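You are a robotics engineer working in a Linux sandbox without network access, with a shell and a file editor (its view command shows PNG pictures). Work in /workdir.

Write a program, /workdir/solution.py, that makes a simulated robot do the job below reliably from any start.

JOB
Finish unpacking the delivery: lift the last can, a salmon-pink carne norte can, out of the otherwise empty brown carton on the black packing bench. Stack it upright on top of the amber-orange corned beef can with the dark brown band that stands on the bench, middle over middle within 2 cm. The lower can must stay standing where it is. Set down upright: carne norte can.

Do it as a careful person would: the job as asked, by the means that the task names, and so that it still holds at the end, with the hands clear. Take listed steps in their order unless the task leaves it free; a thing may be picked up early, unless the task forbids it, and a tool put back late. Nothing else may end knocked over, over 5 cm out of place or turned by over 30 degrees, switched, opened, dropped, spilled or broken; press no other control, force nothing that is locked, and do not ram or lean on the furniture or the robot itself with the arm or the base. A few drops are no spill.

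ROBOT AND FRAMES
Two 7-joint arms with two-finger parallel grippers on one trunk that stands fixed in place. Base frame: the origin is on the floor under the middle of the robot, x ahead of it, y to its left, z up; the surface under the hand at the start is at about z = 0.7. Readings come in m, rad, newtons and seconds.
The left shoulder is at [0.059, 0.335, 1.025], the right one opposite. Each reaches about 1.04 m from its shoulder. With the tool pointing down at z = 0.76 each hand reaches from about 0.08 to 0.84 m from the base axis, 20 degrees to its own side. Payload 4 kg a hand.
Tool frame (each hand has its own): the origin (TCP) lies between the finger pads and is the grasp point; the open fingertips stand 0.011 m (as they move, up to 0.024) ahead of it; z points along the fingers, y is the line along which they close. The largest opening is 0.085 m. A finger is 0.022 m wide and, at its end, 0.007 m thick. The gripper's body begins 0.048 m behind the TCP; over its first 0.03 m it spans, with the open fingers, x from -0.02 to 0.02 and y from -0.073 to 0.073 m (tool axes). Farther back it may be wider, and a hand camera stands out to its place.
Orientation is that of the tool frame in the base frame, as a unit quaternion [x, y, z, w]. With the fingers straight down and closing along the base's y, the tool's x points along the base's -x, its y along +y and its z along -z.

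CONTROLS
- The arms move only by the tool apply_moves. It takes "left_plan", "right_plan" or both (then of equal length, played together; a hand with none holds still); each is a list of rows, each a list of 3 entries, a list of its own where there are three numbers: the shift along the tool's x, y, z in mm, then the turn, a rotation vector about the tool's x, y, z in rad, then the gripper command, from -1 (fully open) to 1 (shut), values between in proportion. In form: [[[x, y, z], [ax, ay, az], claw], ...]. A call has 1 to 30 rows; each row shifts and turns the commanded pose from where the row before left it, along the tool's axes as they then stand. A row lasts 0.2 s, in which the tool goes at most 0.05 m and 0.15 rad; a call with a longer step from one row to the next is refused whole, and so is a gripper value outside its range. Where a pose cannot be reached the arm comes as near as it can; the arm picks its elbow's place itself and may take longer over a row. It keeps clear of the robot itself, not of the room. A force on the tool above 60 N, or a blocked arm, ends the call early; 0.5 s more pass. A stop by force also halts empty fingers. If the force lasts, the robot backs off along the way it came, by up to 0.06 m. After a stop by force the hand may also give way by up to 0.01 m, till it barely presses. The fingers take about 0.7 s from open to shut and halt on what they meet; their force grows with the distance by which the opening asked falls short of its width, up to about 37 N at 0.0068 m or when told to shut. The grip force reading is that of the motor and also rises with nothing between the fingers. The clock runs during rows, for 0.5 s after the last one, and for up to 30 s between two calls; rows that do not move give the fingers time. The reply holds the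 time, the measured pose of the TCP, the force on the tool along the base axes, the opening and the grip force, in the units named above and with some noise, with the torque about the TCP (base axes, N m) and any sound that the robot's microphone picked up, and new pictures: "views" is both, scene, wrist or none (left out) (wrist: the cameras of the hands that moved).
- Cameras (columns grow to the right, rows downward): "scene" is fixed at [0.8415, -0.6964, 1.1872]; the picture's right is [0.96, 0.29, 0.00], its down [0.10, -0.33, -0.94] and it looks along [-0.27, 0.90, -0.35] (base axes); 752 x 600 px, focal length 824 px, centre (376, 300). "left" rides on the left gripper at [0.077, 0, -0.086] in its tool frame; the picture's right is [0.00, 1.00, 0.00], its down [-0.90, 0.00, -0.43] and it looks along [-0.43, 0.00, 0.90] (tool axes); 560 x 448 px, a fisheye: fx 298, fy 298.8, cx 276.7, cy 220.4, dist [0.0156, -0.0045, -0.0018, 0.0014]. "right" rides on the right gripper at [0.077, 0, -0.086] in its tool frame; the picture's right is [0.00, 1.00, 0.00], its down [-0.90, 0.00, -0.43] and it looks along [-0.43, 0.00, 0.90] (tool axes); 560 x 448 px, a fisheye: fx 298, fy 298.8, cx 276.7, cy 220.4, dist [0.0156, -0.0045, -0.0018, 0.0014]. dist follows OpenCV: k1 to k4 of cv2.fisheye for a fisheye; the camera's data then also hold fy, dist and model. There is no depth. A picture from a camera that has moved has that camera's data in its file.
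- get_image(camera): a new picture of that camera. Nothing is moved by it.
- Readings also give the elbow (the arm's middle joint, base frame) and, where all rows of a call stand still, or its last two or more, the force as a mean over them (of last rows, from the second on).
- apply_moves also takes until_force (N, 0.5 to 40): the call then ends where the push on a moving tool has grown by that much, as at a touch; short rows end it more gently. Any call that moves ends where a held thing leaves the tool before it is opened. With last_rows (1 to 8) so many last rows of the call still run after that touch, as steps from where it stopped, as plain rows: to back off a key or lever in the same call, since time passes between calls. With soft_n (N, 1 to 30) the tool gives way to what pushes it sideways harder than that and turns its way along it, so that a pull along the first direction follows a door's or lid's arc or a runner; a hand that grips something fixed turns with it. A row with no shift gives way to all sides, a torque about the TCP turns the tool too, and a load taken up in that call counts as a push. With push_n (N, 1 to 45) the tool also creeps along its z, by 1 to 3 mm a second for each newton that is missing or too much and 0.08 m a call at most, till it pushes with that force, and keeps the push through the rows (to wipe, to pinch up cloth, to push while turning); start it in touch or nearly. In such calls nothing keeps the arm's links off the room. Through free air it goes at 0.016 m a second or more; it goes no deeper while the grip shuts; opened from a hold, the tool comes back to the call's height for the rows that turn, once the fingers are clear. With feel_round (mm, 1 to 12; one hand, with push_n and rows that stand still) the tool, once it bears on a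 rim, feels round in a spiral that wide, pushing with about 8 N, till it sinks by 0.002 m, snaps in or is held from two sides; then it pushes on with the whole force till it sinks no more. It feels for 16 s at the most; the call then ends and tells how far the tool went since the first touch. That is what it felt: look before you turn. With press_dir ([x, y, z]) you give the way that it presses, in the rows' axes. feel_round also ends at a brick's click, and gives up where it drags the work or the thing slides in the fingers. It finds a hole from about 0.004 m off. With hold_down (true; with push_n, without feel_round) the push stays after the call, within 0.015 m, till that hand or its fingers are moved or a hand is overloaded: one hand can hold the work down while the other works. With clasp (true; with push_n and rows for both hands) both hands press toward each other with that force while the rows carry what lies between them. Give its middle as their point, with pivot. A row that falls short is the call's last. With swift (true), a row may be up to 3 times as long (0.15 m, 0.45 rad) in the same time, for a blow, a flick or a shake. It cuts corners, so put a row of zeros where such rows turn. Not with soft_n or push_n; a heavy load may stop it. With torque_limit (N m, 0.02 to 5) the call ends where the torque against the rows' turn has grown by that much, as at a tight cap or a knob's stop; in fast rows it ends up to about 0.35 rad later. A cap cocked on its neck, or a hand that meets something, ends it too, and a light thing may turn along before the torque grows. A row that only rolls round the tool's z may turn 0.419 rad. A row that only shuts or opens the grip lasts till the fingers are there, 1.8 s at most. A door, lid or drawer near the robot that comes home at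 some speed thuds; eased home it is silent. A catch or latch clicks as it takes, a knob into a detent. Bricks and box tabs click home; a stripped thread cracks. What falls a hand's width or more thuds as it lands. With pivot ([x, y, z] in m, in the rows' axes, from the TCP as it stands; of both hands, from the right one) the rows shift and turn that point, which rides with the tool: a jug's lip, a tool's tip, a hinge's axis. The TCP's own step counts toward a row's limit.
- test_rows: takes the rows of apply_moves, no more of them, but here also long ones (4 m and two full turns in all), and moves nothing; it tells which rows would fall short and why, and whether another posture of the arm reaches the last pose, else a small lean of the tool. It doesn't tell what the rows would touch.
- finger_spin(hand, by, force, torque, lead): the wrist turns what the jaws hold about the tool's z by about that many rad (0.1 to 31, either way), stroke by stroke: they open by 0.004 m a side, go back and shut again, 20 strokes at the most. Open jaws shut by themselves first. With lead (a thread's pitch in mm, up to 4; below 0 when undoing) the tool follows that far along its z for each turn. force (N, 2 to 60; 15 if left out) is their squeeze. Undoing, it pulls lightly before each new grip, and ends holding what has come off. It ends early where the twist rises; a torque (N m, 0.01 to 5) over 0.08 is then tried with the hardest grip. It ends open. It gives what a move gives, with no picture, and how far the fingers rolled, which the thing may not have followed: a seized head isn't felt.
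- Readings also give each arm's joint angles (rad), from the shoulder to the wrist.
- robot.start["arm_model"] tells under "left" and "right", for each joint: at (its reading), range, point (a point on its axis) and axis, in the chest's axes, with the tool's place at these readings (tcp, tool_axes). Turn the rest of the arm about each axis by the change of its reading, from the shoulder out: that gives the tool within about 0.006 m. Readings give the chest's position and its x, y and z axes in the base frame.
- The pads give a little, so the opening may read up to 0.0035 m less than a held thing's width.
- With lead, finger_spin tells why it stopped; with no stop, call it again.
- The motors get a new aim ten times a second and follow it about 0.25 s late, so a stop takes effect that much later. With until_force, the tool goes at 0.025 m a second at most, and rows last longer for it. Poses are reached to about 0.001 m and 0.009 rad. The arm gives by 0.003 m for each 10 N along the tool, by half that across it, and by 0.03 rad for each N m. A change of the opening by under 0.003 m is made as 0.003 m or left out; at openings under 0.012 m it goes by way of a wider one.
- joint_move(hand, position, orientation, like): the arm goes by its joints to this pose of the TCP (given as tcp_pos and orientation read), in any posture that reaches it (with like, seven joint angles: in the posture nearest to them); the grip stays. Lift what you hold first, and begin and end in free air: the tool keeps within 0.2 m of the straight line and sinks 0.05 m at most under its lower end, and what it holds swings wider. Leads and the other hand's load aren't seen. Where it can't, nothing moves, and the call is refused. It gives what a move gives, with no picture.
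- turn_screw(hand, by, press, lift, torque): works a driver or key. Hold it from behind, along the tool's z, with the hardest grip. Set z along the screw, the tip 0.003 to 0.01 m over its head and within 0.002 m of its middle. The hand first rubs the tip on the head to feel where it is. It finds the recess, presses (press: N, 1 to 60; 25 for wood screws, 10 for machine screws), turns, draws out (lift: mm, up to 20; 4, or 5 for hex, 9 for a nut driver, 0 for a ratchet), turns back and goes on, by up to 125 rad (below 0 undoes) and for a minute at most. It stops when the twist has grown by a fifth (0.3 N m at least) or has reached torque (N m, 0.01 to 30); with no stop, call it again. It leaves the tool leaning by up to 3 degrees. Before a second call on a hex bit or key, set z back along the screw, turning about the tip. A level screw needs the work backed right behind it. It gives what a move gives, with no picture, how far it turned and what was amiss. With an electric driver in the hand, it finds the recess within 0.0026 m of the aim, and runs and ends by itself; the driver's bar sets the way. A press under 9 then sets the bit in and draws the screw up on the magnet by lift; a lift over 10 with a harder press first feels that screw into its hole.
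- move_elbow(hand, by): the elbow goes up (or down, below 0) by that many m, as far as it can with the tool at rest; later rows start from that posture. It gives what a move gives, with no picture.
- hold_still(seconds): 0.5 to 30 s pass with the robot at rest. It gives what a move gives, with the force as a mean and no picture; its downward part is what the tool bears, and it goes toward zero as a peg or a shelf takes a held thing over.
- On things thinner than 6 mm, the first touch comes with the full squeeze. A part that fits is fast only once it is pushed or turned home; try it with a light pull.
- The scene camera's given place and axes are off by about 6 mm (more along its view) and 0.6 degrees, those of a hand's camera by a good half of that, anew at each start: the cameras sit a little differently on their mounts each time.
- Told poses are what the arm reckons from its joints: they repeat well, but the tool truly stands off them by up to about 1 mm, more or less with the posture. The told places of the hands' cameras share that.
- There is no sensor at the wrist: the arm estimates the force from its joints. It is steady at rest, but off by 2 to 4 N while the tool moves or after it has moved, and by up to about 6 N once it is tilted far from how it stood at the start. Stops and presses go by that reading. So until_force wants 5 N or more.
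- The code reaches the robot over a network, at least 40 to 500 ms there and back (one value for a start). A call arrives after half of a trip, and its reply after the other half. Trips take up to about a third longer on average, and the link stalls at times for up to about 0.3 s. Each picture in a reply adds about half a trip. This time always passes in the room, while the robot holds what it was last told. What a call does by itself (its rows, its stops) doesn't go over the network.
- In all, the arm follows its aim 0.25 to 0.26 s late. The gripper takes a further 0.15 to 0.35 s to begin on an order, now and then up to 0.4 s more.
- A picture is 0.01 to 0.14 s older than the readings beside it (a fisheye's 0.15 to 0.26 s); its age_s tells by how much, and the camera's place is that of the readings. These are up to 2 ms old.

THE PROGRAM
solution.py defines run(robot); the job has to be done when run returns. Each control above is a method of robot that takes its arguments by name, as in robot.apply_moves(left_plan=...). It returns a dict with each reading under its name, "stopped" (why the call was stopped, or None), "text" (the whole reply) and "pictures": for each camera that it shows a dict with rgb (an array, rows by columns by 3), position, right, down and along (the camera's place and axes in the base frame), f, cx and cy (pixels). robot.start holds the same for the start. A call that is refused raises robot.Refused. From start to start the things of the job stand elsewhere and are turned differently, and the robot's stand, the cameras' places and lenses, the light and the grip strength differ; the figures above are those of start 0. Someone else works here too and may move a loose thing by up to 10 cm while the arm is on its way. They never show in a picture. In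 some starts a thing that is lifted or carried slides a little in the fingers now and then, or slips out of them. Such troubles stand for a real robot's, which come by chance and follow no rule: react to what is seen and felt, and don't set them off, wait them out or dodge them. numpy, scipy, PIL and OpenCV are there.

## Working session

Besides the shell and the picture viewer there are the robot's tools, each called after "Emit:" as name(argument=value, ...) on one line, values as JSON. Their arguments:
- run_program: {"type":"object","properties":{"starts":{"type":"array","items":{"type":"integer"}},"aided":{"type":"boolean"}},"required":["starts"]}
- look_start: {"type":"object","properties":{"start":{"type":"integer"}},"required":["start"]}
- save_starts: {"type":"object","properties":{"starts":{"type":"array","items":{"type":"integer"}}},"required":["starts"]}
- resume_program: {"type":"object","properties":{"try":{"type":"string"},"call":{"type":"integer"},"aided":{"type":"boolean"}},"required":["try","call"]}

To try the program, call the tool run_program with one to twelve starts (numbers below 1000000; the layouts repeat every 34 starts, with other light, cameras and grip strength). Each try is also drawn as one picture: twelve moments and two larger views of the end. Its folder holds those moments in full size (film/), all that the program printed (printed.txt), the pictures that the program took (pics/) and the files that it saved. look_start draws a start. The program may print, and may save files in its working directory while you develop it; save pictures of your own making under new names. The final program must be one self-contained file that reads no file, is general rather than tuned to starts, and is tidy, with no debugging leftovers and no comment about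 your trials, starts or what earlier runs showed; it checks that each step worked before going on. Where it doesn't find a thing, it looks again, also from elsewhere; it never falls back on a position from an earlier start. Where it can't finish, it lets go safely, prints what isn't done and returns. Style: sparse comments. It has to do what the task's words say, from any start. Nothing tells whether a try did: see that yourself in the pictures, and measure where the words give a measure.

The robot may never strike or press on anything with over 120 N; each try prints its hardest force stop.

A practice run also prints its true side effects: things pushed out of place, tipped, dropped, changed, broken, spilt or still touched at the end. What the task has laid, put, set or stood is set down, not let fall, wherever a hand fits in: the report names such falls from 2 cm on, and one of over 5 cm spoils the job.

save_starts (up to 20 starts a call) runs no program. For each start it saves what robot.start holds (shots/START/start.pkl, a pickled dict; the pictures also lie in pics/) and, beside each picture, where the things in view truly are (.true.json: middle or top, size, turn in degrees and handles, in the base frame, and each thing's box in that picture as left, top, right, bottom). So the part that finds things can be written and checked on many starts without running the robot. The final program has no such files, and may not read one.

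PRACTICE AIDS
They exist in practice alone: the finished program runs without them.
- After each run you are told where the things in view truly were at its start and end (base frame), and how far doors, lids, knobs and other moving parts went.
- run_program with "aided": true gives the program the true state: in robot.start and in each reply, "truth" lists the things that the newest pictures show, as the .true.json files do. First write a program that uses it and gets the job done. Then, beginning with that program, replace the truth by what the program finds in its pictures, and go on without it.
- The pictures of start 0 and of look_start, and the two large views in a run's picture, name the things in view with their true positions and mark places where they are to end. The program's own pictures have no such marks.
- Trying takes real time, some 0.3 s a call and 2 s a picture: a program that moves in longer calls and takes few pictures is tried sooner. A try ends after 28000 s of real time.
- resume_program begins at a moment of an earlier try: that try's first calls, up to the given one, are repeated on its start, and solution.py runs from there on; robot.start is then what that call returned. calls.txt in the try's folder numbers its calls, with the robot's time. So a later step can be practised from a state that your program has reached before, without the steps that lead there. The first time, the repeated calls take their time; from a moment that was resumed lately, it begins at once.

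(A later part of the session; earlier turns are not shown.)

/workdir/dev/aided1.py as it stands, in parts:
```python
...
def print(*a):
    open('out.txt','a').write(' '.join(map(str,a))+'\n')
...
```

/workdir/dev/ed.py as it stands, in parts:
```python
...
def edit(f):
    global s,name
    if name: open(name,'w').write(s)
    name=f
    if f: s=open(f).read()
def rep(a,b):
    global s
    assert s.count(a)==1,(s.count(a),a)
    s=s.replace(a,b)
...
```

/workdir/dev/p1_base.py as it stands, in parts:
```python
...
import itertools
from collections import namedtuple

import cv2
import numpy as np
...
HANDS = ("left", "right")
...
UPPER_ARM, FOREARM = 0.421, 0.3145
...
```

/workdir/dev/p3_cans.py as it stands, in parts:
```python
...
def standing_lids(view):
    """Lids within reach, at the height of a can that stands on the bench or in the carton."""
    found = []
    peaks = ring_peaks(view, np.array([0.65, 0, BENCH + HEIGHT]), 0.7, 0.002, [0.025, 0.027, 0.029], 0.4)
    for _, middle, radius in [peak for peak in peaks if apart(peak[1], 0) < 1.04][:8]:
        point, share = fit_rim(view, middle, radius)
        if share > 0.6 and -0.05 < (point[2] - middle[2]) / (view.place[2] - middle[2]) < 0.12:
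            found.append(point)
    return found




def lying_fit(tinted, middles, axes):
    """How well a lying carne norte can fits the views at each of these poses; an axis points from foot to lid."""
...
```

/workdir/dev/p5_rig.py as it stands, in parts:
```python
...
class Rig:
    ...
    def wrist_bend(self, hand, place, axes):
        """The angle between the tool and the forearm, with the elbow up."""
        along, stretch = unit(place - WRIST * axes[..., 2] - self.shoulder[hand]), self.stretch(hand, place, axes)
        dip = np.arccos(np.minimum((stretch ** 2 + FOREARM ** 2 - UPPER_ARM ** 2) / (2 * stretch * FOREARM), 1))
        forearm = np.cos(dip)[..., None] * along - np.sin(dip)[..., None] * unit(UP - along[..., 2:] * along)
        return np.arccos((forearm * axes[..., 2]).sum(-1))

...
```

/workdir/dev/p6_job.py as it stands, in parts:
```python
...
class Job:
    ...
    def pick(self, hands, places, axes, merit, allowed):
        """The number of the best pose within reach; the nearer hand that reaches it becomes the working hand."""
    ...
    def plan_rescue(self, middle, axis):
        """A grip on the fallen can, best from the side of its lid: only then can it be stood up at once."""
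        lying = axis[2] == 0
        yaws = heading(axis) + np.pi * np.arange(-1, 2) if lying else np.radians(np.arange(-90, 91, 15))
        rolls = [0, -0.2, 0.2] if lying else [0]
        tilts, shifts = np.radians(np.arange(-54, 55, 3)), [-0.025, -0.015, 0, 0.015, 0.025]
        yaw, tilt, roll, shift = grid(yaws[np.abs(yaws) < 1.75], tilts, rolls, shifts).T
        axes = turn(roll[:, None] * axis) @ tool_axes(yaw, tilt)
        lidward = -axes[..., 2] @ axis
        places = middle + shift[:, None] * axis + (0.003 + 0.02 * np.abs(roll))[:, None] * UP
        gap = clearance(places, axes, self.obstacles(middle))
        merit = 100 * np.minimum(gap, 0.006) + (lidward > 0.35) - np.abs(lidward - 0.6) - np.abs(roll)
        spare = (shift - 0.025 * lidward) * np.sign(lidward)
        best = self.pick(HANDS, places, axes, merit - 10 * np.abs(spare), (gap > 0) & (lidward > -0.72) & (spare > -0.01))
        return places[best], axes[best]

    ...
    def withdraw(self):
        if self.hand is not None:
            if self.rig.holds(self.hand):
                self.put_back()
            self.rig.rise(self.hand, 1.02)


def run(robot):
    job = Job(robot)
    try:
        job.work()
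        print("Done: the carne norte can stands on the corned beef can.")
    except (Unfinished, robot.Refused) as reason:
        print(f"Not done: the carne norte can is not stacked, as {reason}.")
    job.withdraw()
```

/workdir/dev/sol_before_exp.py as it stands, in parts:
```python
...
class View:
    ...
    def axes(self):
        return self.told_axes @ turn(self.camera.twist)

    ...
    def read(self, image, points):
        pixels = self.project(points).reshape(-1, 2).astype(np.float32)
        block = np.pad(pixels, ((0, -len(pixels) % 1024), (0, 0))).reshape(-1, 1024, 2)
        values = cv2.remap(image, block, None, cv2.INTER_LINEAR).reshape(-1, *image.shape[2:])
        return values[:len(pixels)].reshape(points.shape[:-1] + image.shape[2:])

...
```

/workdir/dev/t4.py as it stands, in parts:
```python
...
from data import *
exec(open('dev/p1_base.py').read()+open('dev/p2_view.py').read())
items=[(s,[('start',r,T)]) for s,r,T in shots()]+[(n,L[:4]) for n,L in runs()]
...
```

```bash
cd /workdir; cat dev/rep2.sh; cat dev/rep.sh; cat dev/debug.py; cat dev/ed.py; ls runs | tail -20; sh dev/rep2.sh 014 2>&1 | cut -c1-220 | head -220
```

```text
#!/bin/sh
cd /workdir; for d in runs/$1_*; do echo "== $d"; grep -v -E "plan_grip|approach True|follow_slide|seat True|hook_in True|stack |lower |rescue None|touch_down|take True|carry True|line_up True|s survey \[" $d/out.txt | sed -e 's/\[\[0\..*|/|/' -e 's/  */ /g' -e 's/ b \[.*//' | cut -c1-${2:-170}; done
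#!/bin/sh
# brief report of a batch: rep.sh 010
cd /workdir; for d in runs/$1_*; do echo "== $d"; grep -v -E "plan_grip|approach True|follow_slide|seat True|hook_in True|stack True" $d/out.txt | awk '{ if ($3=="touch_down") printf "td %s ", $4; else print }' | sed -e 's/\[\[0\..*|/|/' -e 's/  */ /g' | cut -c1-${2:-130}; done


# ---- dev only
import re, pickle, traceback, builtins, time
_out = open('out.txt', 'w')
_T, _LOG, _depth = {}, [], [0]
np.set_printoptions(suppress=True, precision=1, linewidth=200)
def _p(*a): builtins.print(*a, file=_out, flush=True)
def _true(n):
    t = _T.get(n)
    return None if t is None else np.array(t['centre'])
def _state():
    c, b = _T.get('carne norte can'), _T.get('corned beef can')
    return '' if not c or not b else '%s t%s b %s' % (np.round(1000 * np.array(c['centre'])).astype(int), c['tilt'], np.round(1000 * np.array(b['centre'][:2])).astype(int))
class _Spy:
    def __init__(s, robot):
        s.r, s.start, s.Refused, s.n = robot, robot.start, robot.Refused, 0
        s.note('start', robot.start)
    def note(s, tag, r):
        for t in r.get('truth', []): _T[t['name']] = t
        _LOG.append((tag, {k: v for k, v in r.items() if k != 'text'}))
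    def get_image(s, **k):
        r = s.r.get_image(**k); s.n += 1; s.note('%s%d' % (_where[-1], s.n), r); return r
    def joint_move(s, **k):
        try: r = s.r.joint_move(**k)
        except s.Refused as e: _p('   joint_move refused', e); raise
        s.n += 1; s.note('move%d' % s.n, r); return r
    def apply_moves(s, **k):
        r = s.r.apply_moves(**k); s.n += 1; s.note('move%d' % s.n, r)
        if r['stopped'] and _where[-1] != 'touch_down' and not (_where[-1] == 'lower' and k.get('until_force') == 6 and 'force' in r['stopped'][:50]): _p('   stop in', _where[-1], 'call', s.n, r['stopped'][11:70], [(r[h + '_tcp_pos'], r[h + '_force']) for h in HANDS if h in r['stopped'][:40]])
        return r
_where = ['top']
def _wrap(name, more=None):
    f = getattr(Job, name)
    def g(self, *a, **k):
        _where.append(name)
        try: r = f(self, *a, **k)
        finally: _where.pop()
        try: extra = more(self, r, *a) if more else r
        except Exception as e: extra = repr(e)
        _p('%3d %5.0fs' % (self.rig.robot.n, self.rig.reading.get('clock', 0)), name, re.sub(r'array|np.float64|[(),]', '', str(extra)), '|', _state())
        return r
    setattr(Job, name, g)
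def _err(p, n, dz=0.044):
    t = _true(n)
    return (p * 1000) if t is None or p is None else (p - t - dz * UP) * 1000
_wrap('survey', lambda s, r: (('FALLEN', _err(r.middle, 'carne norte can', 0), r.axis) if isinstance(r, Fallen) else _err(r.top, 'carne norte can'), _err(s.beef.top, 'corned beef can'), round(s.carton.score, 2), [(c.top[:2].round(2).tolist(), ''.join((v or '-')[0] for v in c.votes)) for c in s.cans]))
_wrap('plan_grip', lambda s, r, *a: (s.hand, round(np.degrees(heading(r[1][:, 2]))), round(np.degrees(s.tilt)), r[0][2].round(3).item(), clearance((a[0] + r[0])[None], r[1][None], s.obstacles(a[0])) * 1000))
_wrap('approach', lambda s, r, *a: r is not None); _wrap('find_beef'); _wrap('seat'); _wrap('stack'); _wrap('take_again'); _wrap('put_back'); _wrap('rescue'); _wrap('lower')
for _n in ('plan_rescue', 'plan_rest'): _wrap(_n, lambda s, r, *a: (s.hand, r[0] * 1000, round(np.degrees(yaw_of(r[1]))), round(np.degrees(np.arcsin(r[1][2, 0])))))
_wrap('take', lambda s, r, *a: (r, _err(a[0], 'carne norte can'), s.lid_bias * 1000, s.rig.reading[s.hand + '_grip_width']))
_wrap('carry', lambda s, r: (r, r and round(np.degrees(heading(s.rig.pose(s.hand)[1][:, 2]))), r and _err(s.aim, 'corned beef can'), r and s.aim_from_side is not None and _err(s.aim_from_side, 'corned beef can')))
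_wrap('follow_slide', lambda s, r: s.foot * 1000)
_wrap('line_up', lambda s, r: (r, s.foot * 1000, round(np.degrees(s.tilt), 1)))
_wrap('touch_down', lambda s, r, *a: r and round(r * 1000, 1)); _wrap('hook_in')
_wrap('stacked_lid', lambda s, r: r is not None and (r - s.aim) * 1000)
_go = Rig.go
def _go2(s, paths, *a, **k):
    ok = _go(s, paths, *a, **k)
    if not ok and not s.reading['stopped']: _p('   short in', _where[-1], s.robot.n, [(h, (1000 * (s.pose(h)[0] - p[-1][0])).round().tolist(), np.round(s.reading[h + '_joint angles'], 2).tolist()) for h, p in paths.items() if p])
    return ok
Rig.go = _go2
_run = run
def run(robot):
    spy = _Spy(robot)
    try: _run(spy)
    except Exception:
        _p(traceback.format_exc()); raise
    finally:
        pickle.dump(_LOG, open('log.pkl', 'wb'))
s=name=None
def edit(f):
    global s,name
    if name: open(name,'w').write(s)
    name=f
    if f: s=open(f).read()
def rep(a,b):
    global s
    assert s.count(a)==1,(s.count(a),a)
    s=s.replace(a,b)
def span(a,b,new):
    global s
    i=s.index(a); j=s.index(b,i); s=s[:i]+new+s[j:]
010_start4
010_start8
010_start9
011_start1
011_start15
011_start17
011_start18
011_start19
011_start20
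011_start21
011_start22
012_start15
012_start20
013_start15
013_start18
013_start20
014_start15
014_start23
014_start24
014_start26
== runs/014_start15
 DROPPED [279 140 727] t90
 41 96s survey 'FALLEN' [ 2. -3. -0.7] [ 0.8 -0.6 0. ] [-1. -0.6 -0.1] 0.42 | [279 140 727] t90
 41 96s plan_rescue 'left' [292.8 127.8 729.3] -38 -36 | [279 140 727] t90
 46 123s plan_rest 'left' [480. 120. 759.] -70 54 | [279 139 727] t90
 DROPPED [631 -22 727] t90
 77 203s survey 'FALLEN' [ 0. -0. -0.7] [ 1. -0.2 0. ] [-1. -0.5 -0. ] 0.37 | [631 -22 727] t90
== runs/014_start23
 DROPPED [374 129 727] t90
 33 83s survey 'FALLEN' [ 1. -1. -0.7] [-0.4 -0.9 0. ] [ 2.8 -1.6 -0.1] 0.37 | [374 129 727] t90
 33 83s plan_rescue 'left' [369.4 114.1 729.3] 68 36 | [374 129 727] t90
 38 110s plan_rest 'left' [523.5 -73.4 759. ] 60 -54 | [377 129 727] t90
 DROPPED [788 56 726] t90
== runs/014_start24
 DROPPED [ 678 -130 744] t0
 DROPPED [ 634 -205 727] t90
 48 115s survey 'FALLEN' [ 0. -0. -0.7] [ 0.9 -0.4 0. ] [-0.4 0.2 0.1] 0.28 | [ 634 -205 727] t90
 48 115s plan_rescue 'right' [ 634. -205. 733.3] -24 -21 | [ 634 -205 727] t90
 53 139s plan_rest 'right' [636.4 -46.2 744. ] 10 69 | [ 635 -203 726] t90
 DROPPED [ 904 -535 27] t90
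== runs/014_start26
 DROPPED [ 591 -151 727] t90
 29 72s survey 'FALLEN' [-1. -0. -0.7] [ 0.6 -0.8 0. ] [-1.4 0.7 -0.1] 0.37 | [ 591 -151 727] t90
 29 72s plan_rescue 'right' [ 575.3 -130.8 729.3] -54 0 | [ 591 -151 727] t90
 34 96s plan_rest 'right' [598.2 -54.9 729.3] -90 0 | [ 590 -152 726] t90
 47 131s survey 'FALLEN' [-2. -1. -0.7] [-0. -1. 0.] [-1.3 0.7 -0.1] 0.37 | [599 -80 727] t90
 47 131s plan_rescue 'right' [597. -96. 729.3] 90 30 | [599 -80 727] t90
 52 156s plan_rest 'right' [481. -20.8 759. ] -40 -60 | [598 -79 726] t90
 DROPPED [658 -71 727] t90
 83 235s survey 'FALLEN' [ 0. 1. -0.7] [0.9 0.3 0. ] [-1.3 0.7 -0.2] 0.37 | [658 -71 727] t90
 83 235s plan_rescue 'right' [643.8 -74.9 729.3] 19 12 | [658 -71 727] t90
 88 260s plan_rest 'right' [618.2 -95.1 729.3] 90 12 | [658 -71 727] t90
101 294s survey 'FALLEN' [-1. 3. -0.7] [0. 1. 0.] [-1.3 0.7 -0.2] 0.37 | [626 -81 727] t90
101 294s plan_rescue 'left' [625. -63. 729.3] -90 33 | [626 -81 727] t90
106 319s plan_rest 'left' [479.9 -96.6 759. ] 50 -57 | [626 -81 727] t90
 DROPPED [326 113 727] t90
141 405s survey 'FALLEN' [-1. 0. -0.7] [ 0.8 -0.6 0. ] [-1.3 0.7 -0.2] 0.39 | [326 113 727] t90
141 405s plan_rescue 'right' [337.1 104.2 729.3] -36 -36 | [326 113 727] t90
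146 432s plan_rest 'right' [476.5 22.6 759. ] -30 54 | [325 113 727] t90
184 521s stacked_lid [-0.7 0.1 84. ] | [635 73 828] t0
```

```bash
cd /workdir; cat dev/exp_drop.py; cat > /tmp/e.py <<'EOF'
exec(open('dev/ed.py').read())
edit('dev/p5_rig.py')
rep("np.arccos(np.minimum((stretch ** 2 + FOREARM ** 2 - UPPER_ARM ** 2) / (2 * stretch * FOREARM), 1))","np.arccos(np.clip((stretch ** 2 + FOREARM ** 2 - UPPER_ARM ** 2) / (2 * stretch * FOREARM), -1, 1))")
rep("return np.arccos((forearm * axes[..., 2]).sum(-1))","return np.arccos(np.clip((forearm * axes[..., 2]).sum(-1), -1, 1))")
edit('dev/p6_job.py')
rep("""        best = self.pick(HANDS, places, axes, merit - 10 * np.abs(spare), (gap > 0) & (lidward > -0.72) & (spare > -0.01))
""","""        allowed = (gap > 0) & (lidward > -0.72) & (spare > -0.01)
        best = self.pick(HANDS, places, axes, merit - 10 * np.abs(spare), allowed)
""")
rep("""        print(f"Not done: the carne norte can is not stacked, as {reason}.")
    job.withdraw()""","""        print(f"Not done: the carne norte can is not stacked, as {reason}.")
    with suppress(robot.Refused):
        job.withdraw()""")
edit('dev/p1_base.py')
rep("from collections import namedtuple\n","from collections import namedtuple\nfrom contextlib import suppress\n")
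edit('dev/p3_cans.py')
rep("    return found\n\n\n\n\ndef","    return found\n\n\ndef")
edit(None)
EOF
python /tmp/e.py; sh dev/build.sh debug
```

```text
# ---- dev only: opens the fingers during the carry, to practise the recovery
_drops = [3]
_carry = Job.carry
def _carry2(self):
    if not _drops[0]: return _carry(self)
    _drops[0] -= 1
    rig, hand = self.rig, self.hand
    rng = np.random.default_rng(int(rig.reading['clock'] * 1000) + int(1e4 * self.beef.top[0]))
    way = self.lift(CARRY - (rig.pose(hand)[1] @ self.foot)[2])
    if way is None: return False
    while True:
        spot = np.array([rng.uniform(0.52, 0.7), rng.uniform(-0.08, 0.1), rig.pose(hand)[0][2]])
        if apart(spot, self.beef.top) > 0.11: break
    if not rig.go({hand: way + [rig.within(hand, spot, tool_axes(rng.uniform(-1, 1), self.tilt + rng.uniform(-0.3, 0.4)))]}): return False
    rig.grip(hand, OPENING); rig.go({hand: []}, rest=8)
    _p('   DROPPED', _state())
    return False
Job.carry = _carry2
1133 solution.py
```

Emit:
run_program(starts=[29,30,31,32,33,1,20,23,24,26], aided=true)

```text
start 29: the program ran to its end; ended at 85 s after 36 calls; force stops 0; side effects: none; picture: runs/015_start29/film.png
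truly, at the start (base frame, m): carne norte can middle [0.883, -0.092, 0.748], turned -90.0 degrees; corned beef can middle [0.663, -0.001, 0.744], turned 76.0 degrees; corn chip bag middle [0.698, 0.295, 0.887], turned 101.0 degrees; tomato sardine can middle [0.56, -0.23, 0.744], turned -90.0 degrees; corn chip bag middle [0.696, 0.305, 0.846], turned 90.0 degrees; cheese puff bag middle [0.681, 0.388, 0.877], turned -97.0 degrees; snack carton front flap middle [0.616, 0.393, 0.792], turned to 250.0 degrees (shut 0.0, open 130.0); can carton front flap middle [0.744, -0.099, 0.833], turned to 252.0 degrees (shut 0.0, open 130.0); cracker bag middle [0.713, 0.321, 0.813], turned -76.0 degrees; snack carton right flap middle [0.762, 0.156, 0.843], turned to 184.0 degrees (shut 0.0, open 130.0); mackerel can middle [0.515, 0.44, 0.744], turned -71.0 degrees; choco bite bag middle [0.714, 0.253, 0.751], turned -82.0 degrees; wafer bag middle [0.684, 0.494, 0.896], turned -101.0 degrees
truly, at the end (base frame, m): carne norte can middle [0.662, -0.002, 0.828], turned -105.0 degrees; corned beef can middle [0.662, -0.001, 0.744], turned 76.0 degrees; corn chip bag middle [0.698, 0.295, 0.887], turned 101.0 degrees; can carton front flap middle [0.744, -0.1, 0.833], turned to 252.0 degrees (shut 0.0, open 130.0); can carton left flap middle [0.838, 0.099, 0.904], turned to 118.0 degrees (shut 0.0, open 130.0); corn chip bag middle [0.696, 0.305, 0.846], turned 90.0 degrees; snack carton right flap middle [0.762, 0.156, 0.843], turned to 184.0 degrees (shut 0.0, open 130.0); cheese puff bag middle [0.681, 0.388, 0.877], turned -97.0 degrees; cracker bag middle [0.713, 0.321, 0.813], turned -76.0 degrees; choco bite bag middle [0.843, 0.256, 0.876], turned -107.0 degrees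; can carton back flap middle [0.944, -0.071, 0.916], turned to 106.0 degrees (shut 0.0, open 130.0); choco bite bag middle [0.714, 0.253, 0.751], turned -82.0 degrees; cheese puff bag middle [0.815, 0.296, 0.846], turned 85.0 degrees; snack carton front flap middle [0.616, 0.393, 0.792], turned to 250.0 degrees (shut 0.0, open 130.0); choco bite bag middle [0.824, 0.368, 0.912], turned 128.0 degrees; can carton middle [0.84, -0.105, 0.786], turned -90.0 degrees
truly, parts that move: snack carton front flap turns from 0 (shut) to 130 (open) degrees: 250 at the start, 250 to 250 on the way, 250 at the end; can carton front flap turns from 0 (shut) to 130 (open) degrees: 252 at the start, 252 to 252 on the way, 252 at the end; snack carton right flap turns from 0 (shut) to 130 (open) degrees: 184 at the start, 184 to 184 on the way, 184 at the end; can carton left flap turns from 0 (shut) to 130 (open) degrees: 118 at the start, 118 to 118 on the way, 118 at the end; can carton right flap turns from 0 (shut) to 130 (open) degrees: 232 at the start, 232 to 232 on the way, 232 at the end; can carton back flap turns from 0 (shut) to 130 (open) degrees: 106 at the start, 106 to 106 on the way, 106 at the end
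Done: the carne norte can stands on the corned beef can.

start 30: the program ran to its end; ended at 79 s after 37 calls; force stops 0; side effects: none; picture: runs/015_start30/film.png
truly, at the start (base frame, m): carne norte can middle [0.883, -0.042, 0.748], turned -90.0 degrees; corned beef can middle [0.602, -0.018, 0.744], turned 79.0 degrees; corn chip bag middle [0.698, 0.345, 0.887], turned 101.0 degrees; tomato sardine can middle [0.56, -0.18, 0.744], turned -90.0 degrees; corn chip bag middle [0.696, 0.355, 0.846], turned 90.0 degrees; snack carton right flap middle [0.762, 0.206, 0.843], turned to 184.0 degrees (shut 0.0, open 130.0); cheese puff bag middle [0.681, 0.438, 0.877], turned -97.0 degrees; can carton front flap middle [0.744, -0.05, 0.833], turned to 252.0 degrees (shut 0.0, open 130.0); cracker bag middle [0.713, 0.37, 0.813], turned -76.0 degrees; can carton left flap middle [0.838, 0.148, 0.904], turned to 118.0 degrees (shut 0.0, open 130.0); snack carton front flap middle [0.616, 0.443, 0.792], turned to 250.0 degrees (shut 0.0, open 130.0); choco bite bag middle [0.714, 0.303, 0.751], turned -82.0 degrees; choco bite bag middle [0.843, 0.305, 0.876], turned -107.0 degrees; cheese puff bag middle [0.815, 0.346, 0.846], turned 85.0 degrees; choco bite bag middle [0.703, 0.484, 0.839], turned 169.0 degrees; choco bite bag middle [0.824, 0.417, 0.912], turned 128.0 degrees
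truly, at the end (base frame, m): carne norte can middle [0.601, -0.018, 0.828], turned -105.0 degrees; corned beef can middle [0.601, -0.018, 0.744], turned 80.0 degrees; can carton front flap middle [0.744, -0.05, 0.833], turned to 252.0 degrees (shut 0.0, open 130.0); corn chip bag middle [0.698, 0.345, 0.887], turned 101.0 degrees; snack carton right flap middle [0.762, 0.206, 0.843], turned to 184.0 degrees (shut 0.0, open 130.0); can carton left flap middle [0.838, 0.148, 0.904], turned to 118.0 degrees (shut 0.0, open 130.0); corn chip bag middle [0.696, 0.355, 0.846], turned 90.0 degrees; tomato sardine can middle [0.56, -0.18, 0.744], turned -90.0 degrees; cheese puff bag middle [0.681, 0.438, 0.877], turned -97.0 degrees; cracker bag middle [0.713, 0.37, 0.813], turned -76.0 degrees; can carton back flap middle [0.944, -0.021, 0.916], turned to 106.0 degrees (shut 0.0, open 130.0); can carton middle [0.84, -0.055, 0.786], turned -90.0 degrees; choco bite bag middle [0.714, 0.303, 0.751], turned -82.0 degrees; snack carton front flap middle [0.616, 0.443, 0.792], turned to 250.0 degrees (shut 0.0, open 130.0); choco bite bag middle [0.843, 0.305, 0.876], turned -107.0 degrees; can carton right flap middle [0.867, -0.233, 0.838], turned to 232.0 degrees (shut 0.0, open 130.0)
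truly, parts that move: snack carton right flap turns from 0 (shut) to 130 (open) degrees: 184 at the start, 184 to 184 on the way, 184 at the end; can carton front flap turns from 0 (shut) to 130 (open) degrees: 252 at the start, 252 to 252 on the way, 252 at the end; can carton left flap turns from 0 (shut) to 130 (open) degrees: 118 at the start, 118 to 118 on the way, 118 at the end; snack carton front flap turns from 0 (shut) to 130 (open) degrees: 250 at the start, 250 to 250 on the way, 250 at the end; can carton right flap turns from 0 (shut) to 130 (open) degrees: 232 at the start, 232 to 232 on the way, 232 at the end; can carton back flap turns from 0 (shut) to 130 (open) degrees: 106 at the start, 106 to 106 on the way, 106 at the end
Done: the carne norte can stands on the corned beef can.

start 31: the program ran to its end; ended at 88 s after 38 calls; force stops 0; side effects: none; picture: runs/015_start31/film.png
truly, at the start (base frame, m): carne norte can middle [0.883, -0.042, 0.748], turned -90.0 degrees; corned beef can middle [0.636, 0.114, 0.744], turned -84.0 degrees; tomato sardine can middle [0.56, -0.18, 0.744], turned -90.0 degrees; corn chip bag middle [0.698, 0.345, 0.887], turned 101.0 degrees; can carton front flap middle [0.744, -0.05, 0.833], turned to 252.0 degrees (shut 0.0, open 130.0); corn chip bag middle [0.696, 0.355, 0.846], turned 90.0 degrees; cheese puff bag middle [0.681, 0.438, 0.877], turned -97.0 degrees; snack carton right flap middle [0.762, 0.206, 0.843], turned to 184.0 degrees (shut 0.0, open 130.0); cracker bag middle [0.713, 0.37, 0.813], turned -76.0 degrees; snack carton front flap middle [0.616, 0.443, 0.792], turned to 250.0 degrees (shut 0.0, open 130.0); choco bite bag middle [0.714, 0.303, 0.751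], turned -82.0 degrees; can carton left flap middle [0.838, 0.148, 0.904], turned to 118.0 degrees (shut 0.0, open 130.0); mackerel can middle [0.515, 0.49, 0.744], turned -71.0 degrees; cheese puff bag middle [0.815, 0.346, 0.846], turned 85.0 degrees; can carton right flap middle [0.867, -0.233, 0.838], turned to 232.0 degrees (shut 0.0, open 130.0); choco bite bag middle [0.843, 0.305, 0.876], turned -107.0 degrees
truly, at the end (base frame, m): carne norte can middle [0.635, 0.113, 0.828], turned -100.0 degrees; corned beef can middle [0.635, 0.113, 0.744], turned -84.0 degrees; corn chip bag middle [0.698, 0.345, 0.887], turned 101.0 degrees; can carton left flap middle [0.838, 0.148, 0.904], turned to 118.0 degrees (shut 0.0, open 130.0); snack carton right flap middle [0.762, 0.206, 0.843], turned to 184.0 degrees (shut 0.0, open 130.0); corn chip bag middle [0.696, 0.355, 0.846], turned 90.0 degrees; cheese puff bag middle [0.681, 0.438, 0.877], turned -97.0 degrees; can carton front flap middle [0.744, -0.05, 0.833], turned to 252.0 degrees (shut 0.0, open 130.0); cracker bag middle [0.713, 0.37, 0.813], turned -76.0 degrees; snack carton front flap middle [0.616, 0.443, 0.792], turned to 250.0 degrees (shut 0.0, open 130.0); choco bite bag middle [0.703, 0.484, 0.839], turned 169.0 degrees; choco bite bag middle [0.843, 0.305, 0.876], turned -107.0 degrees; wafer bag middle [0.684, 0.544, 0.896], turned -101.0 degrees; choco bite bag middle [0.714, 0.303, 0.751], turned -82.0 degrees; choco bite bag middle [0.824, 0.417, 0.912], turned 128.0 degrees; cheese puff bag middle [0.815, 0.346, 0.846], turned 85.0 degrees
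truly, parts that move: can carton front flap turns from 0 (shut) to 130 (open) degrees: 252 at the start, 252 to 252 on the way, 252 at the end; snack carton right flap turns from 0 (shut) to 130 (open) degrees: 184 at the start, 184 to 184 on the way, 184 at the end; snack carton front flap turns from 0 (shut) to 130 (open) degrees: 250 at the start, 250 to 250 on the way, 250 at the end; can carton left flap turns from 0 (shut) to 130 (open) degrees: 118 at the start, 118 to 118 on the way, 118 at the end; can carton right flap turns from 0 (shut) to 130 (open) degrees: 232 at the start, 232 to 232 on the way, 232 at the end; can carton back flap turns from 0 (shut) to 130 (open) degrees: 106 at the start, 106 to 106 on the way, 106 at the end
Done: the carne norte can stands on the corned beef can.

start 32: the program ran to its end; ended at 91 s after 39 calls; force stops 0; side effects: none; picture: runs/015_start32/film.png
truly, at the start (base frame, m): carne norte can middle [0.883, -0.042, 0.748], turned -90.0 degrees; corned beef can middle [0.571, -0.041, 0.744], turned 129.0 degrees; tomato sardine can middle [0.56, -0.18, 0.744], turned -90.0 degrees; corn chip bag middle [0.698, 0.345, 0.887], turned 101.0 degrees; corn chip bag middle [0.696, 0.355, 0.846], turned 90.0 degrees; snack carton right flap middle [0.762, 0.206, 0.843], turned to 184.0 degrees (shut 0.0, open 130.0); can carton front flap middle [0.744, -0.049, 0.833], turned to 252.0 degrees (shut 0.0, open 130.0); cheese puff bag middle [0.681, 0.438, 0.877], turned -97.0 degrees; cracker bag middle [0.713, 0.371, 0.813], turned -76.0 degrees; can carton right flap middle [0.867, -0.232, 0.838], turned to 232.0 degrees (shut 0.0, open 130.0); snack carton front flap middle [0.616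, 0.443, 0.792], turned to 250.0 degrees (shut 0.0, open 130.0); can carton left flap middle [0.838, 0.149, 0.904], turned to 118.0 degrees (shut 0.0, open 130.0); choco bite bag middle [0.714, 0.303, 0.751], turned -82.0 degrees; choco bite bag middle [0.843, 0.306, 0.876], turned -107.0 degrees; cheese puff bag middle [0.815, 0.346, 0.846], turned 85.0 degrees; choco bite bag middle [0.824, 0.418, 0.912], turned 128.0 degrees
truly, at the end (base frame, m): carne norte can middle [0.57, -0.042, 0.828], turned -103.0 degrees; corned beef can middle [0.571, -0.041, 0.744], turned 129.0 degrees; can carton front flap middle [0.744, -0.05, 0.833], turned to 252.0 degrees (shut 0.0, open 130.0); tomato sardine can middle [0.56, -0.18, 0.744], turned -90.0 degrees; corn chip bag middle [0.698, 0.345, 0.887], turned 101.0 degrees; snack carton right flap middle [0.762, 0.206, 0.843], turned to 184.0 degrees (shut 0.0, open 130.0); can carton left flap middle [0.838, 0.149, 0.904], turned to 118.0 degrees (shut 0.0, open 130.0); corn chip bag middle [0.696, 0.355, 0.846], turned 90.0 degrees; can carton middle [0.841, -0.055, 0.786], turned -90.0 degrees; cheese puff bag middle [0.681, 0.438, 0.877], turned -97.0 degrees; cracker bag middle [0.713, 0.371, 0.813], turned -76.0 degrees; can carton back flap middle [0.944, -0.021, 0.916], turned to 106.0 degrees (shut 0.0, open 130.0); choco bite bag middle [0.714, 0.303, 0.751], turned -82.0 degrees; can carton right flap middle [0.867, -0.232, 0.838], turned to 232.0 degrees (shut 0.0, open 130.0); snack carton front flap middle [0.616, 0.443, 0.792], turned to 250.0 degrees (shut 0.0, open 130.0); choco bite bag middle [0.843, 0.306, 0.876], turned -107.0 degrees
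truly, parts that move: snack carton right flap turns from 0 (shut) to 130 (open) degrees: 184 at the start, 184 to 184 on the way, 184 at the end; can carton front flap turns from 0 (shut) to 130 (open) degrees: 252 at the start, 252 to 252 on the way, 252 at the end; can carton right flap turns from 0 (shut) to 130 (open) degrees: 232 at the start, 232 to 232 on the way, 232 at the end; snack carton front flap turns from 0 (shut) to 130 (open) degrees: 250 at the start, 250 to 250 on the way, 250 at the end; can carton left flap turns from 0 (shut) to 130 (open) degrees: 118 at the start, 118 to 118 on the way, 118 at the end; can carton back flap turns from 0 (shut) to 130 (open) degrees: 106 at the start, 106 to 106 on the way, 106 at the end
Done: the carne norte can stands on the corned beef can.

start 33: the program ran to its end; ended at 81 s after 36 calls; force stops 0; side effects: none; picture: runs/015_start33/film.png
truly, at the start (base frame, m): carne norte can middle [0.883, -0.042, 0.748], turned -90.0 degrees; corned beef can middle [0.505, -0.102, 0.744], turned -121.0 degrees; tomato sardine can middle [0.56, -0.18, 0.744], turned -90.0 degrees; corn chip bag middle [0.698, 0.345, 0.887], turned 101.0 degrees; corn chip bag middle [0.696, 0.355, 0.846], turned 90.0 degrees; snack carton right flap middle [0.762, 0.206, 0.843], turned to 184.0 degrees (shut 0.0, open 130.0); cheese puff bag middle [0.681, 0.438, 0.877], turned -97.0 degrees; cracker bag middle [0.713, 0.37, 0.813], turned -76.0 degrees; snack carton front flap middle [0.616, 0.443, 0.792], turned to 250.0 degrees (shut 0.0, open 130.0); can carton front flap middle [0.744, -0.05, 0.833], turned to 252.0 degrees (shut 0.0, open 130.0); can carton left flap middle [0.838,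 0.148, 0.904], turned to 118.0 degrees (shut 0.0, open 130.0)
truly, at the end (base frame, m): carne norte can middle [0.503, -0.104, 0.828], turned -105.0 degrees; corned beef can middle [0.503, -0.103, 0.744], turned -120.0 degrees; tomato sardine can middle [0.56, -0.18, 0.744], turned -90.0 degrees; can carton front flap middle [0.744, -0.05, 0.833], turned to 252.0 degrees (shut 0.0, open 130.0); snack carton right flap middle [0.762, 0.206, 0.843], turned to 184.0 degrees (shut 0.0, open 130.0); corn chip bag middle [0.698, 0.345, 0.887], turned 101.0 degrees; corn chip bag middle [0.696, 0.355, 0.846], turned 90.0 degrees; can carton left flap middle [0.838, 0.148, 0.904], turned to 118.0 degrees (shut 0.0, open 130.0); can carton right flap middle [0.867, -0.233, 0.838], turned to 232.0 degrees (shut 0.0, open 130.0); choco bite bag middle [0.714, 0.303, 0.751], turned -82.0 degrees; cracker bag middle [0.713, 0.37, 0.813], turned -76.0 degrees; can carton middle [0.84, -0.055, 0.786], turned -90.0 degrees; cheese puff bag middle [0.681, 0.438, 0.877], turned -97.0 degrees
truly, parts that move: snack carton right flap turns from 0 (shut) to 130 (open) degrees: 184 at the start, 184 to 184 on the way, 184 at the end; snack carton front flap turns from 0 (shut) to 130 (open) degrees: 250 at the start, 250 to 250 on the way, 250 at the end; can carton front flap turns from 0 (shut) to 130 (open) degrees: 252 at the start, 252 to 252 on the way, 252 at the end; can carton left flap turns from 0 (shut) to 130 (open) degrees: 118 at the start, 118 to 118 on the way, 118 at the end; can carton right flap turns from 0 (shut) to 130 (open) degrees: 232 at the start, 232 to 232 on the way, 232 at the end; can carton back flap turns from 0 (shut) to 130 (open) degrees: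 106 at the start, 106 to 106 on the way, 106 at the end
Done: the carne norte can stands on the corned beef can.

start 1: the program ran to its end; ended at 89 s after 36 calls; force stops 0; side effects: none; picture: runs/015_start1/film.png
truly, at the start (base frame, m): carne norte can middle [0.933, 0.008, 0.748], turned -90.0 degrees; corned beef can middle [0.618, 0.152, 0.744], turned 54.0 degrees; corn chip bag middle [0.748, 0.395, 0.887], turned 101.0 degrees; corn chip bag middle [0.746, 0.405, 0.846], turned 90.0 degrees; cheese puff bag middle [0.731, 0.488, 0.877], turned -97.0 degrees; snack carton front flap middle [0.666, 0.493, 0.792], turned to 250.0 degrees (shut 0.0, open 130.0); tomato sardine can middle [0.61, -0.13, 0.744], turned -90.0 degrees; cracker bag middle [0.763, 0.42, 0.813], turned -76.0 degrees; snack carton right flap middle [0.812, 0.256, 0.843], turned to 184.0 degrees (shut 0.0, open 130.0); wafer bag middle [0.734, 0.594, 0.896], turned -101.0 degrees; choco bite bag middle [0.753, 0.534, 0.839], turned 169.0 degrees; mackerel can middle [0.565, 0.54, 0.744], turned -71.0 degrees; choco bite bag middle [0.764, 0.352, 0.751], turned -82.0 degrees; can carton left flap middle [0.888, 0.198, 0.904], turned to 118.0 degrees (shut 0.0, open 130.0); choco bite bag middle [0.874, 0.467, 0.912], turned 128.0 degrees; cheese puff bag middle [0.865, 0.396, 0.846], turned 85.0 degrees
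truly, at the end (base frame, m): carne norte can middle [0.617, 0.152, 0.828], turned -50.0 degrees; corned beef can middle [0.617, 0.152, 0.744], turned 54.0 degrees; snack carton right flap middle [0.812, 0.256, 0.843], turned to 184.0 degrees (shut 0.0, open 130.0); can carton front flap middle [0.794, 0.0, 0.833], turned to 252.0 degrees (shut 0.0, open 130.0); tomato sardine can middle [0.61, -0.13, 0.744], turned -90.0 degrees; can carton left flap middle [0.888, 0.199, 0.904], turned to 118.0 degrees (shut 0.0, open 130.0); corn chip bag middle [0.748, 0.395, 0.887], turned 101.0 degrees; corn chip bag middle [0.746, 0.405, 0.846], turned 90.0 degrees; choco bite bag middle [0.764, 0.352, 0.751], turned -82.0 degrees; cracker bag middle [0.763, 0.42, 0.813], turned -76.0 degrees; choco bite bag middle [0.893, 0.355, 0.876], turned -107.0 degrees; cheese puff bag middle [0.731, 0.488, 0.877], turned -97.0 degrees; cheese puff bag middle [0.865, 0.396, 0.846], turned 85.0 degrees; cracker bag middle [0.773, 0.396, 0.736], turned -106.0 degrees; can carton right flap middle [0.917, -0.183, 0.838], turned to 232.0 degrees (shut 0.0, open 130.0); can carton middle [0.891, -0.005, 0.786], turned -90.0 degrees
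truly, parts that move: snack carton front flap turns from 0 (shut) to 130 (open) degrees: 250 at the start, 250 to 250 on the way, 250 at the end; snack carton right flap turns from 0 (shut) to 130 (open) degrees: 184 at the start, 184 to 184 on the way, 184 at the end; can carton left flap turns from 0 (shut) to 130 (open) degrees: 118 at the start, 118 to 118 on the way, 118 at the end; can carton front flap turns from 0 (shut) to 130 (open) degrees: 252 at the start, 252 to 252 on the way, 252 at the end; can carton right flap turns from 0 (shut) to 130 (open) degrees: 232 at the start, 232 to 232 on the way, 232 at the end; can carton back flap turns from 0 (shut) to 130 (open) degrees: 106 at the start, 106 to 106 on the way, 106 at the end
Done: the carne norte can stands on the corned beef can.

start 20: the program ran to its end; ended at 105 s after 46 calls; force stops 0; side effects: none; picture: runs/015_start20/film.png
truly, at the start (base frame, m): carne norte can middle [0.883, -0.042, 0.748], turned -90.0 degrees; corned beef can middle [0.651, -0.184, 0.744], turned -125.0 degrees; tomato sardine can middle [0.56, -0.18, 0.744], turned -90.0 degrees; can carton right flap middle [0.867, -0.233, 0.838], turned to 232.0 degrees (shut 0.0, open 130.0); corn chip bag middle [0.698, 0.345, 0.887], turned 101.0 degrees; can carton front flap middle [0.744, -0.05, 0.833], turned to 252.0 degrees (shut 0.0, open 130.0); snack carton right flap middle [0.762, 0.206, 0.843], turned to 184.0 degrees (shut 0.0, open 130.0); corn chip bag middle [0.696, 0.355, 0.846], turned 90.0 degrees; can carton left flap middle [0.838, 0.148, 0.904], turned to 118.0 degrees (shut 0.0, open 130.0); cheese puff bag middle [0.681, 0.438, 0.877], turned -97.0 degrees;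 cracker bag middle [0.713, 0.37, 0.813], turned -76.0 degrees; choco bite bag middle [0.714, 0.303, 0.751], turned -82.0 degrees; snack carton front flap middle [0.616, 0.443, 0.792], turned to 250.0 degrees (shut 0.0, open 130.0)
truly, at the end (base frame, m): carne norte can middle [0.65, -0.185, 0.828], turned -93.0 degrees; corned beef can middle [0.651, -0.184, 0.744], turned -125.0 degrees; can carton front flap middle [0.744, -0.05, 0.833], turned to 252.0 degrees (shut 0.0, open 130.0); can carton right flap middle [0.867, -0.233, 0.838], turned to 232.0 degrees (shut 0.0, open 130.0); tomato sardine can middle [0.56, -0.18, 0.744], turned -90.0 degrees; can carton left flap middle [0.838, 0.148, 0.904], turned to 118.0 degrees (shut 0.0, open 130.0); snack carton right flap middle [0.762, 0.206, 0.843], turned to 184.0 degrees (shut 0.0, open 130.0); can carton back flap middle [0.944, -0.021, 0.916], turned to 106.0 degrees (shut 0.0, open 130.0); can carton middle [0.84, -0.055, 0.786], turned -90.0 degrees; meat loaf can middle [1.02, -0.196, 1.03], turned -15.0 degrees; afritada can middle [1.021, -0.141, 1.03], turned -142.0 degrees; smoked sardine can middle [1.02, -0.196, 0.946], turned -152.0 degrees; corn chip bag middle [0.698, 0.345, 0.887], turned 101.0 degrees; spanish sardine can middle [1.021, -0.141, 0.946], turned -40.0 degrees; chili sardine can middle [1.019, -0.085, 1.034], turned 48.0 degrees; corn oil sardine can middle [1.019, -0.085, 0.946], turned -82.0 degrees
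truly, parts that move: can carton right flap turns from 0 (shut) to 130 (open) degrees: 232 at the start, 232 to 232 on the way, 232 at the end; can carton front flap turns from 0 (shut) to 130 (open) degrees: 252 at the start, 252 to 252 on the way, 252 at the end; snack carton right flap turns from 0 (shut) to 130 (open) degrees: 184 at the start, 184 to 184 on the way, 184 at the end; can carton left flap turns from 0 (shut) to 130 (open) degrees: 118 at the start, 118 to 118 on the way, 118 at the end; snack carton front flap turns from 0 (shut) to 130 (open) degrees: 250 at the start, 250 to 250 on the way, 250 at the end; can carton back flap turns from 0 (shut) to 130 (open) degrees: 106 at the start, 106 to 106 on the way, 106 at the end
Done: the carne norte can stands on the corned beef can.

start 23: the program ran to its end; ended at 93 s after 39 calls; force stops 0; side effects: none; picture: runs/015_start23/film.png
truly, at the start (base frame, m): carne norte can middle [0.883, -0.142, 0.748], turned -90.0 degrees; corned beef can middle [0.501, 0.078, 0.744], turned 29.0 degrees; corn chip bag middle [0.698, 0.245, 0.887], turned 101.0 degrees; corn chip bag middle [0.696, 0.255, 0.846], turned 90.0 degrees; cheese puff bag middle [0.681, 0.338, 0.877], turned -97.0 degrees; snack carton front flap middle [0.616, 0.343, 0.792], turned to 250.0 degrees (shut 0.0, open 130.0); cracker bag middle [0.713, 0.27, 0.813], turned -76.0 degrees; snack carton right flap middle [0.762, 0.106, 0.843], turned to 184.0 degrees (shut 0.0, open 130.0); choco bite bag middle [0.714, 0.203, 0.751], turned -82.0 degrees; wafer bag middle [0.684, 0.444, 0.896], turned -101.0 degrees; mackerel can middle [0.515, 0.39, 0.744], turned -71.0 degrees; tomato sardine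 can middle [0.56, -0.28, 0.744], turned -90.0 degrees; cheese puff bag middle [0.815, 0.246, 0.846], turned 85.0 degrees; choco bite bag middle [0.824, 0.317, 0.912], turned 128.0 degrees; choco bite bag middle [0.843, 0.205, 0.876], turned -107.0 degrees; can carton left flap middle [0.838, 0.048, 0.904], turned to 118.0 degrees (shut 0.0, open 130.0)
truly, at the end (base frame, m): carne norte can middle [0.5, 0.078, 0.828], turned -45.0 degrees; corned beef can middle [0.501, 0.078, 0.744], turned 29.0 degrees; cheese puff bag middle [0.681, 0.338, 0.877], turned -97.0 degrees; corn chip bag middle [0.698, 0.245, 0.887], turned 101.0 degrees; snack carton front flap middle [0.616, 0.343, 0.792], turned to 250.0 degrees (shut 0.0, open 130.0); corn chip bag middle [0.696, 0.255, 0.846], turned 90.0 degrees; mackerel can middle [0.515, 0.39, 0.744], turned -71.0 degrees; wafer bag middle [0.684, 0.444, 0.896], turned -101.0 degrees; snack carton right flap middle [0.762, 0.106, 0.843], turned to 184.0 degrees (shut 0.0, open 130.0); choco bite bag middle [0.702, 0.384, 0.839], turned 169.0 degrees; cracker bag middle [0.713, 0.27, 0.813], turned -76.0 degrees; milk candy bag middle [0.699, 0.452, 0.863], turned -14.0 degrees; can carton left flap middle [0.838, 0.048, 0.904], turned to 118.0 degrees (shut 0.0, open 130.0); choco bite bag middle [0.714, 0.203, 0.751], turned -82.0 degrees; can carton front flap middle [0.744, -0.15, 0.833], turned to 252.0 degrees (shut 0.0, open 130.0); choco bite bag middle [0.824, 0.317, 0.912], turned 128.0 degrees
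truly, parts that move: snack carton front flap turns from 0 (shut) to 130 (open) degrees: 250 at the start, 250 to 250 on the way, 250 at the end; snack carton right flap turns from 0 (shut) to 130 (open) degrees: 184 at the start, 184 to 184 on the way, 184 at the end; can carton left flap turns from 0 (shut) to 130 (open) degrees: 118 at the start, 118 to 118 on the way, 118 at the end; can carton front flap turns from 0 (shut) to 130 (open) degrees: 252 at the start, 252 to 252 on the way, 252 at the end; can carton back flap turns from 0 (shut) to 130 (open) degrees: 106 at the start, 106 to 106 on the way, 106 at the end; can carton right flap turns from 0 (shut) to 130 (open) degrees: 232 at the start, 232 to 232 on the way, 232 at the end
Done: the carne norte can stands on the corned beef can.

start 24: the program ran to its end; ended at 82 s after 37 calls; force stops 0; side effects: none; picture: runs/015_start24/film.png
truly, at the start (base frame, m): carne norte can middle [0.883, -0.042, 0.748], turned -90.0 degrees; corned beef can middle [0.469, 0.023, 0.744], turned 96.0 degrees; tomato sardine can middle [0.56, -0.18, 0.744], turned -90.0 degrees; corn chip bag middle [0.698, 0.345, 0.887], turned 101.0 degrees; corn chip bag middle [0.696, 0.355, 0.846], turned 90.0 degrees; cheese puff bag middle [0.681, 0.438, 0.877], turned -97.0 degrees; can carton front flap middle [0.744, -0.05, 0.833], turned to 252.0 degrees (shut 0.0, open 130.0); snack carton right flap middle [0.762, 0.206, 0.843], turned to 184.0 degrees (shut 0.0, open 130.0); snack carton front flap middle [0.616, 0.443, 0.792], turned to 250.0 degrees (shut 0.0, open 130.0); cracker bag middle [0.713, 0.37, 0.813], turned -76.0 degrees; wafer bag middle [0.684, 0.544, 0.896],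 turned -101.0 degrees; choco bite bag middle [0.714, 0.303, 0.751], turned -82.0 degrees; can carton left flap middle [0.838, 0.148, 0.904], turned to 118.0 degrees (shut 0.0, open 130.0); can carton right flap middle [0.867, -0.233, 0.838], turned to 232.0 degrees (shut 0.0, open 130.0); mackerel can middle [0.515, 0.49, 0.744], turned -71.0 degrees; choco bite bag middle [0.824, 0.417, 0.912], turned 128.0 degrees
truly, at the end (base frame, m): carne norte can middle [0.467, 0.022, 0.828], turned -98.0 degrees; corned beef can middle [0.468, 0.022, 0.744], turned 97.0 degrees; corn chip bag middle [0.698, 0.345, 0.887], turned 101.0 degrees; corn chip bag middle [0.696, 0.355, 0.846], turned 90.0 degrees; can carton front flap middle [0.744, -0.05, 0.833], turned to 252.0 degrees (shut 0.0, open 130.0); cheese puff bag middle [0.681, 0.438, 0.877], turned -97.0 degrees; tomato sardine can middle [0.56, -0.18, 0.744], turned -90.0 degrees; snack carton right flap middle [0.762, 0.206, 0.843], turned to 184.0 degrees (shut 0.0, open 130.0); snack carton front flap middle [0.616, 0.443, 0.792], turned to 250.0 degrees (shut 0.0, open 130.0); cracker bag middle [0.713, 0.37, 0.813], turned -76.0 degrees; choco bite bag middle [0.714, 0.303, 0.751], turned -82.0 degrees; mackerel can middle [0.515, 0.49, 0.744], turned -71.0 degrees; can carton left flap middle [0.838, 0.148, 0.904], turned to 118.0 degrees (shut 0.0, open 130.0); cracker bag middle [0.723, 0.346, 0.736], turned -106.0 degrees; wafer bag middle [0.684, 0.544, 0.896], turned -101.0 degrees; cheese puff bag middle [0.815, 0.346, 0.846], turned 85.0 degrees
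truly, parts that move: can carton front flap turns from 0 (shut) to 130 (open) degrees: 252 at the start, 252 to 252 on the way, 252 at the end; snack carton right flap turns from 0 (shut) to 130 (open) degrees: 184 at the start, 184 to 184 on the way, 184 at the end; snack carton front flap turns from 0 (shut) to 130 (open) degrees: 250 at the start, 250 to 250 on the way, 250 at the end; can carton left flap turns from 0 (shut) to 130 (open) degrees: 118 at the start, 118 to 118 on the way, 118 at the end; can carton right flap turns from 0 (shut) to 130 (open) degrees: 232 at the start, 232 to 232 on the way, 232 at the end; can carton back flap turns from 0 (shut) to 130 (open) degrees: 106 at the start, 106 to 106 on the way, 106 at the end
Done: the carne norte can stands on the corned beef can.

start 26: the program ran to its end; ended at 84 s after 37 calls; force stops 0; side effects: none; picture: runs/015_start26/film.png
truly, at the start (base frame, m): carne norte can middle [0.883, -0.092, 0.748], turned -90.0 degrees; corned beef can middle [0.637, 0.072, 0.744], turned -13.0 degrees; tomato sardine can middle [0.56, -0.23, 0.744], turned -90.0 degrees; can carton front flap middle [0.744, -0.1, 0.833], turned to 252.0 degrees (shut 0.0, open 130.0); corn chip bag middle [0.698, 0.295, 0.887], turned 101.0 degrees; corn chip bag middle [0.696, 0.305, 0.846], turned 90.0 degrees; cheese puff bag middle [0.681, 0.388, 0.877], turned -97.0 degrees; snack carton right flap middle [0.762, 0.156, 0.843], turned to 184.0 degrees (shut 0.0, open 130.0); snack carton front flap middle [0.616, 0.393, 0.792], turned to 250.0 degrees (shut 0.0, open 130.0); cracker bag middle [0.713, 0.32, 0.813], turned -76.0 degrees; can carton right flap middle [0.867, -0.283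, 0.838], turned to 232.0 degrees (shut 0.0, open 130.0); mackerel can middle [0.515, 0.44, 0.744], turned -71.0 degrees; choco bite bag middle [0.714, 0.253, 0.751], turned -82.0 degrees
truly, at the end (base frame, m): carne norte can middle [0.636, 0.071, 0.828], turned -100.0 degrees; corned beef can middle [0.637, 0.072, 0.744], turned -13.0 degrees; corn chip bag middle [0.698, 0.295, 0.887], turned 101.0 degrees; snack carton right flap middle [0.762, 0.156, 0.843], turned to 184.0 degrees (shut 0.0, open 130.0); can carton left flap middle [0.838, 0.098, 0.904], turned to 118.0 degrees (shut 0.0, open 130.0); corn chip bag middle [0.696, 0.305, 0.846], turned 90.0 degrees; cheese puff bag middle [0.681, 0.388, 0.877], turned -97.0 degrees; can carton front flap middle [0.744, -0.1, 0.833], turned to 252.0 degrees (shut 0.0, open 130.0); cracker bag middle [0.713, 0.32, 0.813], turned -76.0 degrees; snack carton front flap middle [0.616, 0.393, 0.792], turned to 250.0 degrees (shut 0.0, open 130.0); choco bite bag middle [0.703, 0.434, 0.839], turned 169.0 degrees; choco bite bag middle [0.843, 0.255, 0.876], turned -107.0 degrees; wafer bag middle [0.684, 0.494, 0.896], turned -101.0 degrees; choco bite bag middle [0.714, 0.253, 0.751], turned -82.0 degrees; choco bite bag middle [0.824, 0.367, 0.912], turned 128.0 degrees; cheese puff bag middle [0.815, 0.296, 0.846], turned 85.0 degrees
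truly, parts that move: can carton front flap turns from 0 (shut) to 130 (open) degrees: 252 at the start, 252 to 252 on the way, 252 at the end; snack carton right flap turns from 0 (shut) to 130 (open) degrees: 184 at the start, 184 to 184 on the way, 184 at the end; snack carton front flap turns from 0 (shut) to 130 (open) degrees: 250 at the start, 250 to 250 on the way, 250 at the end; can carton right flap turns from 0 (shut) to 130 (open) degrees: 232 at the start, 232 to 232 on the way, 232 at the end; can carton left flap turns from 0 (shut) to 130 (open) degrees: 118 at the start, 118 to 118 on the way, 118 at the end; can carton back flap turns from 0 (shut) to 130 (open) degrees: 106 at the start, 106 to 106 on the way, 106 at the end
Done: the carne norte can stands on the corned beef can.
```

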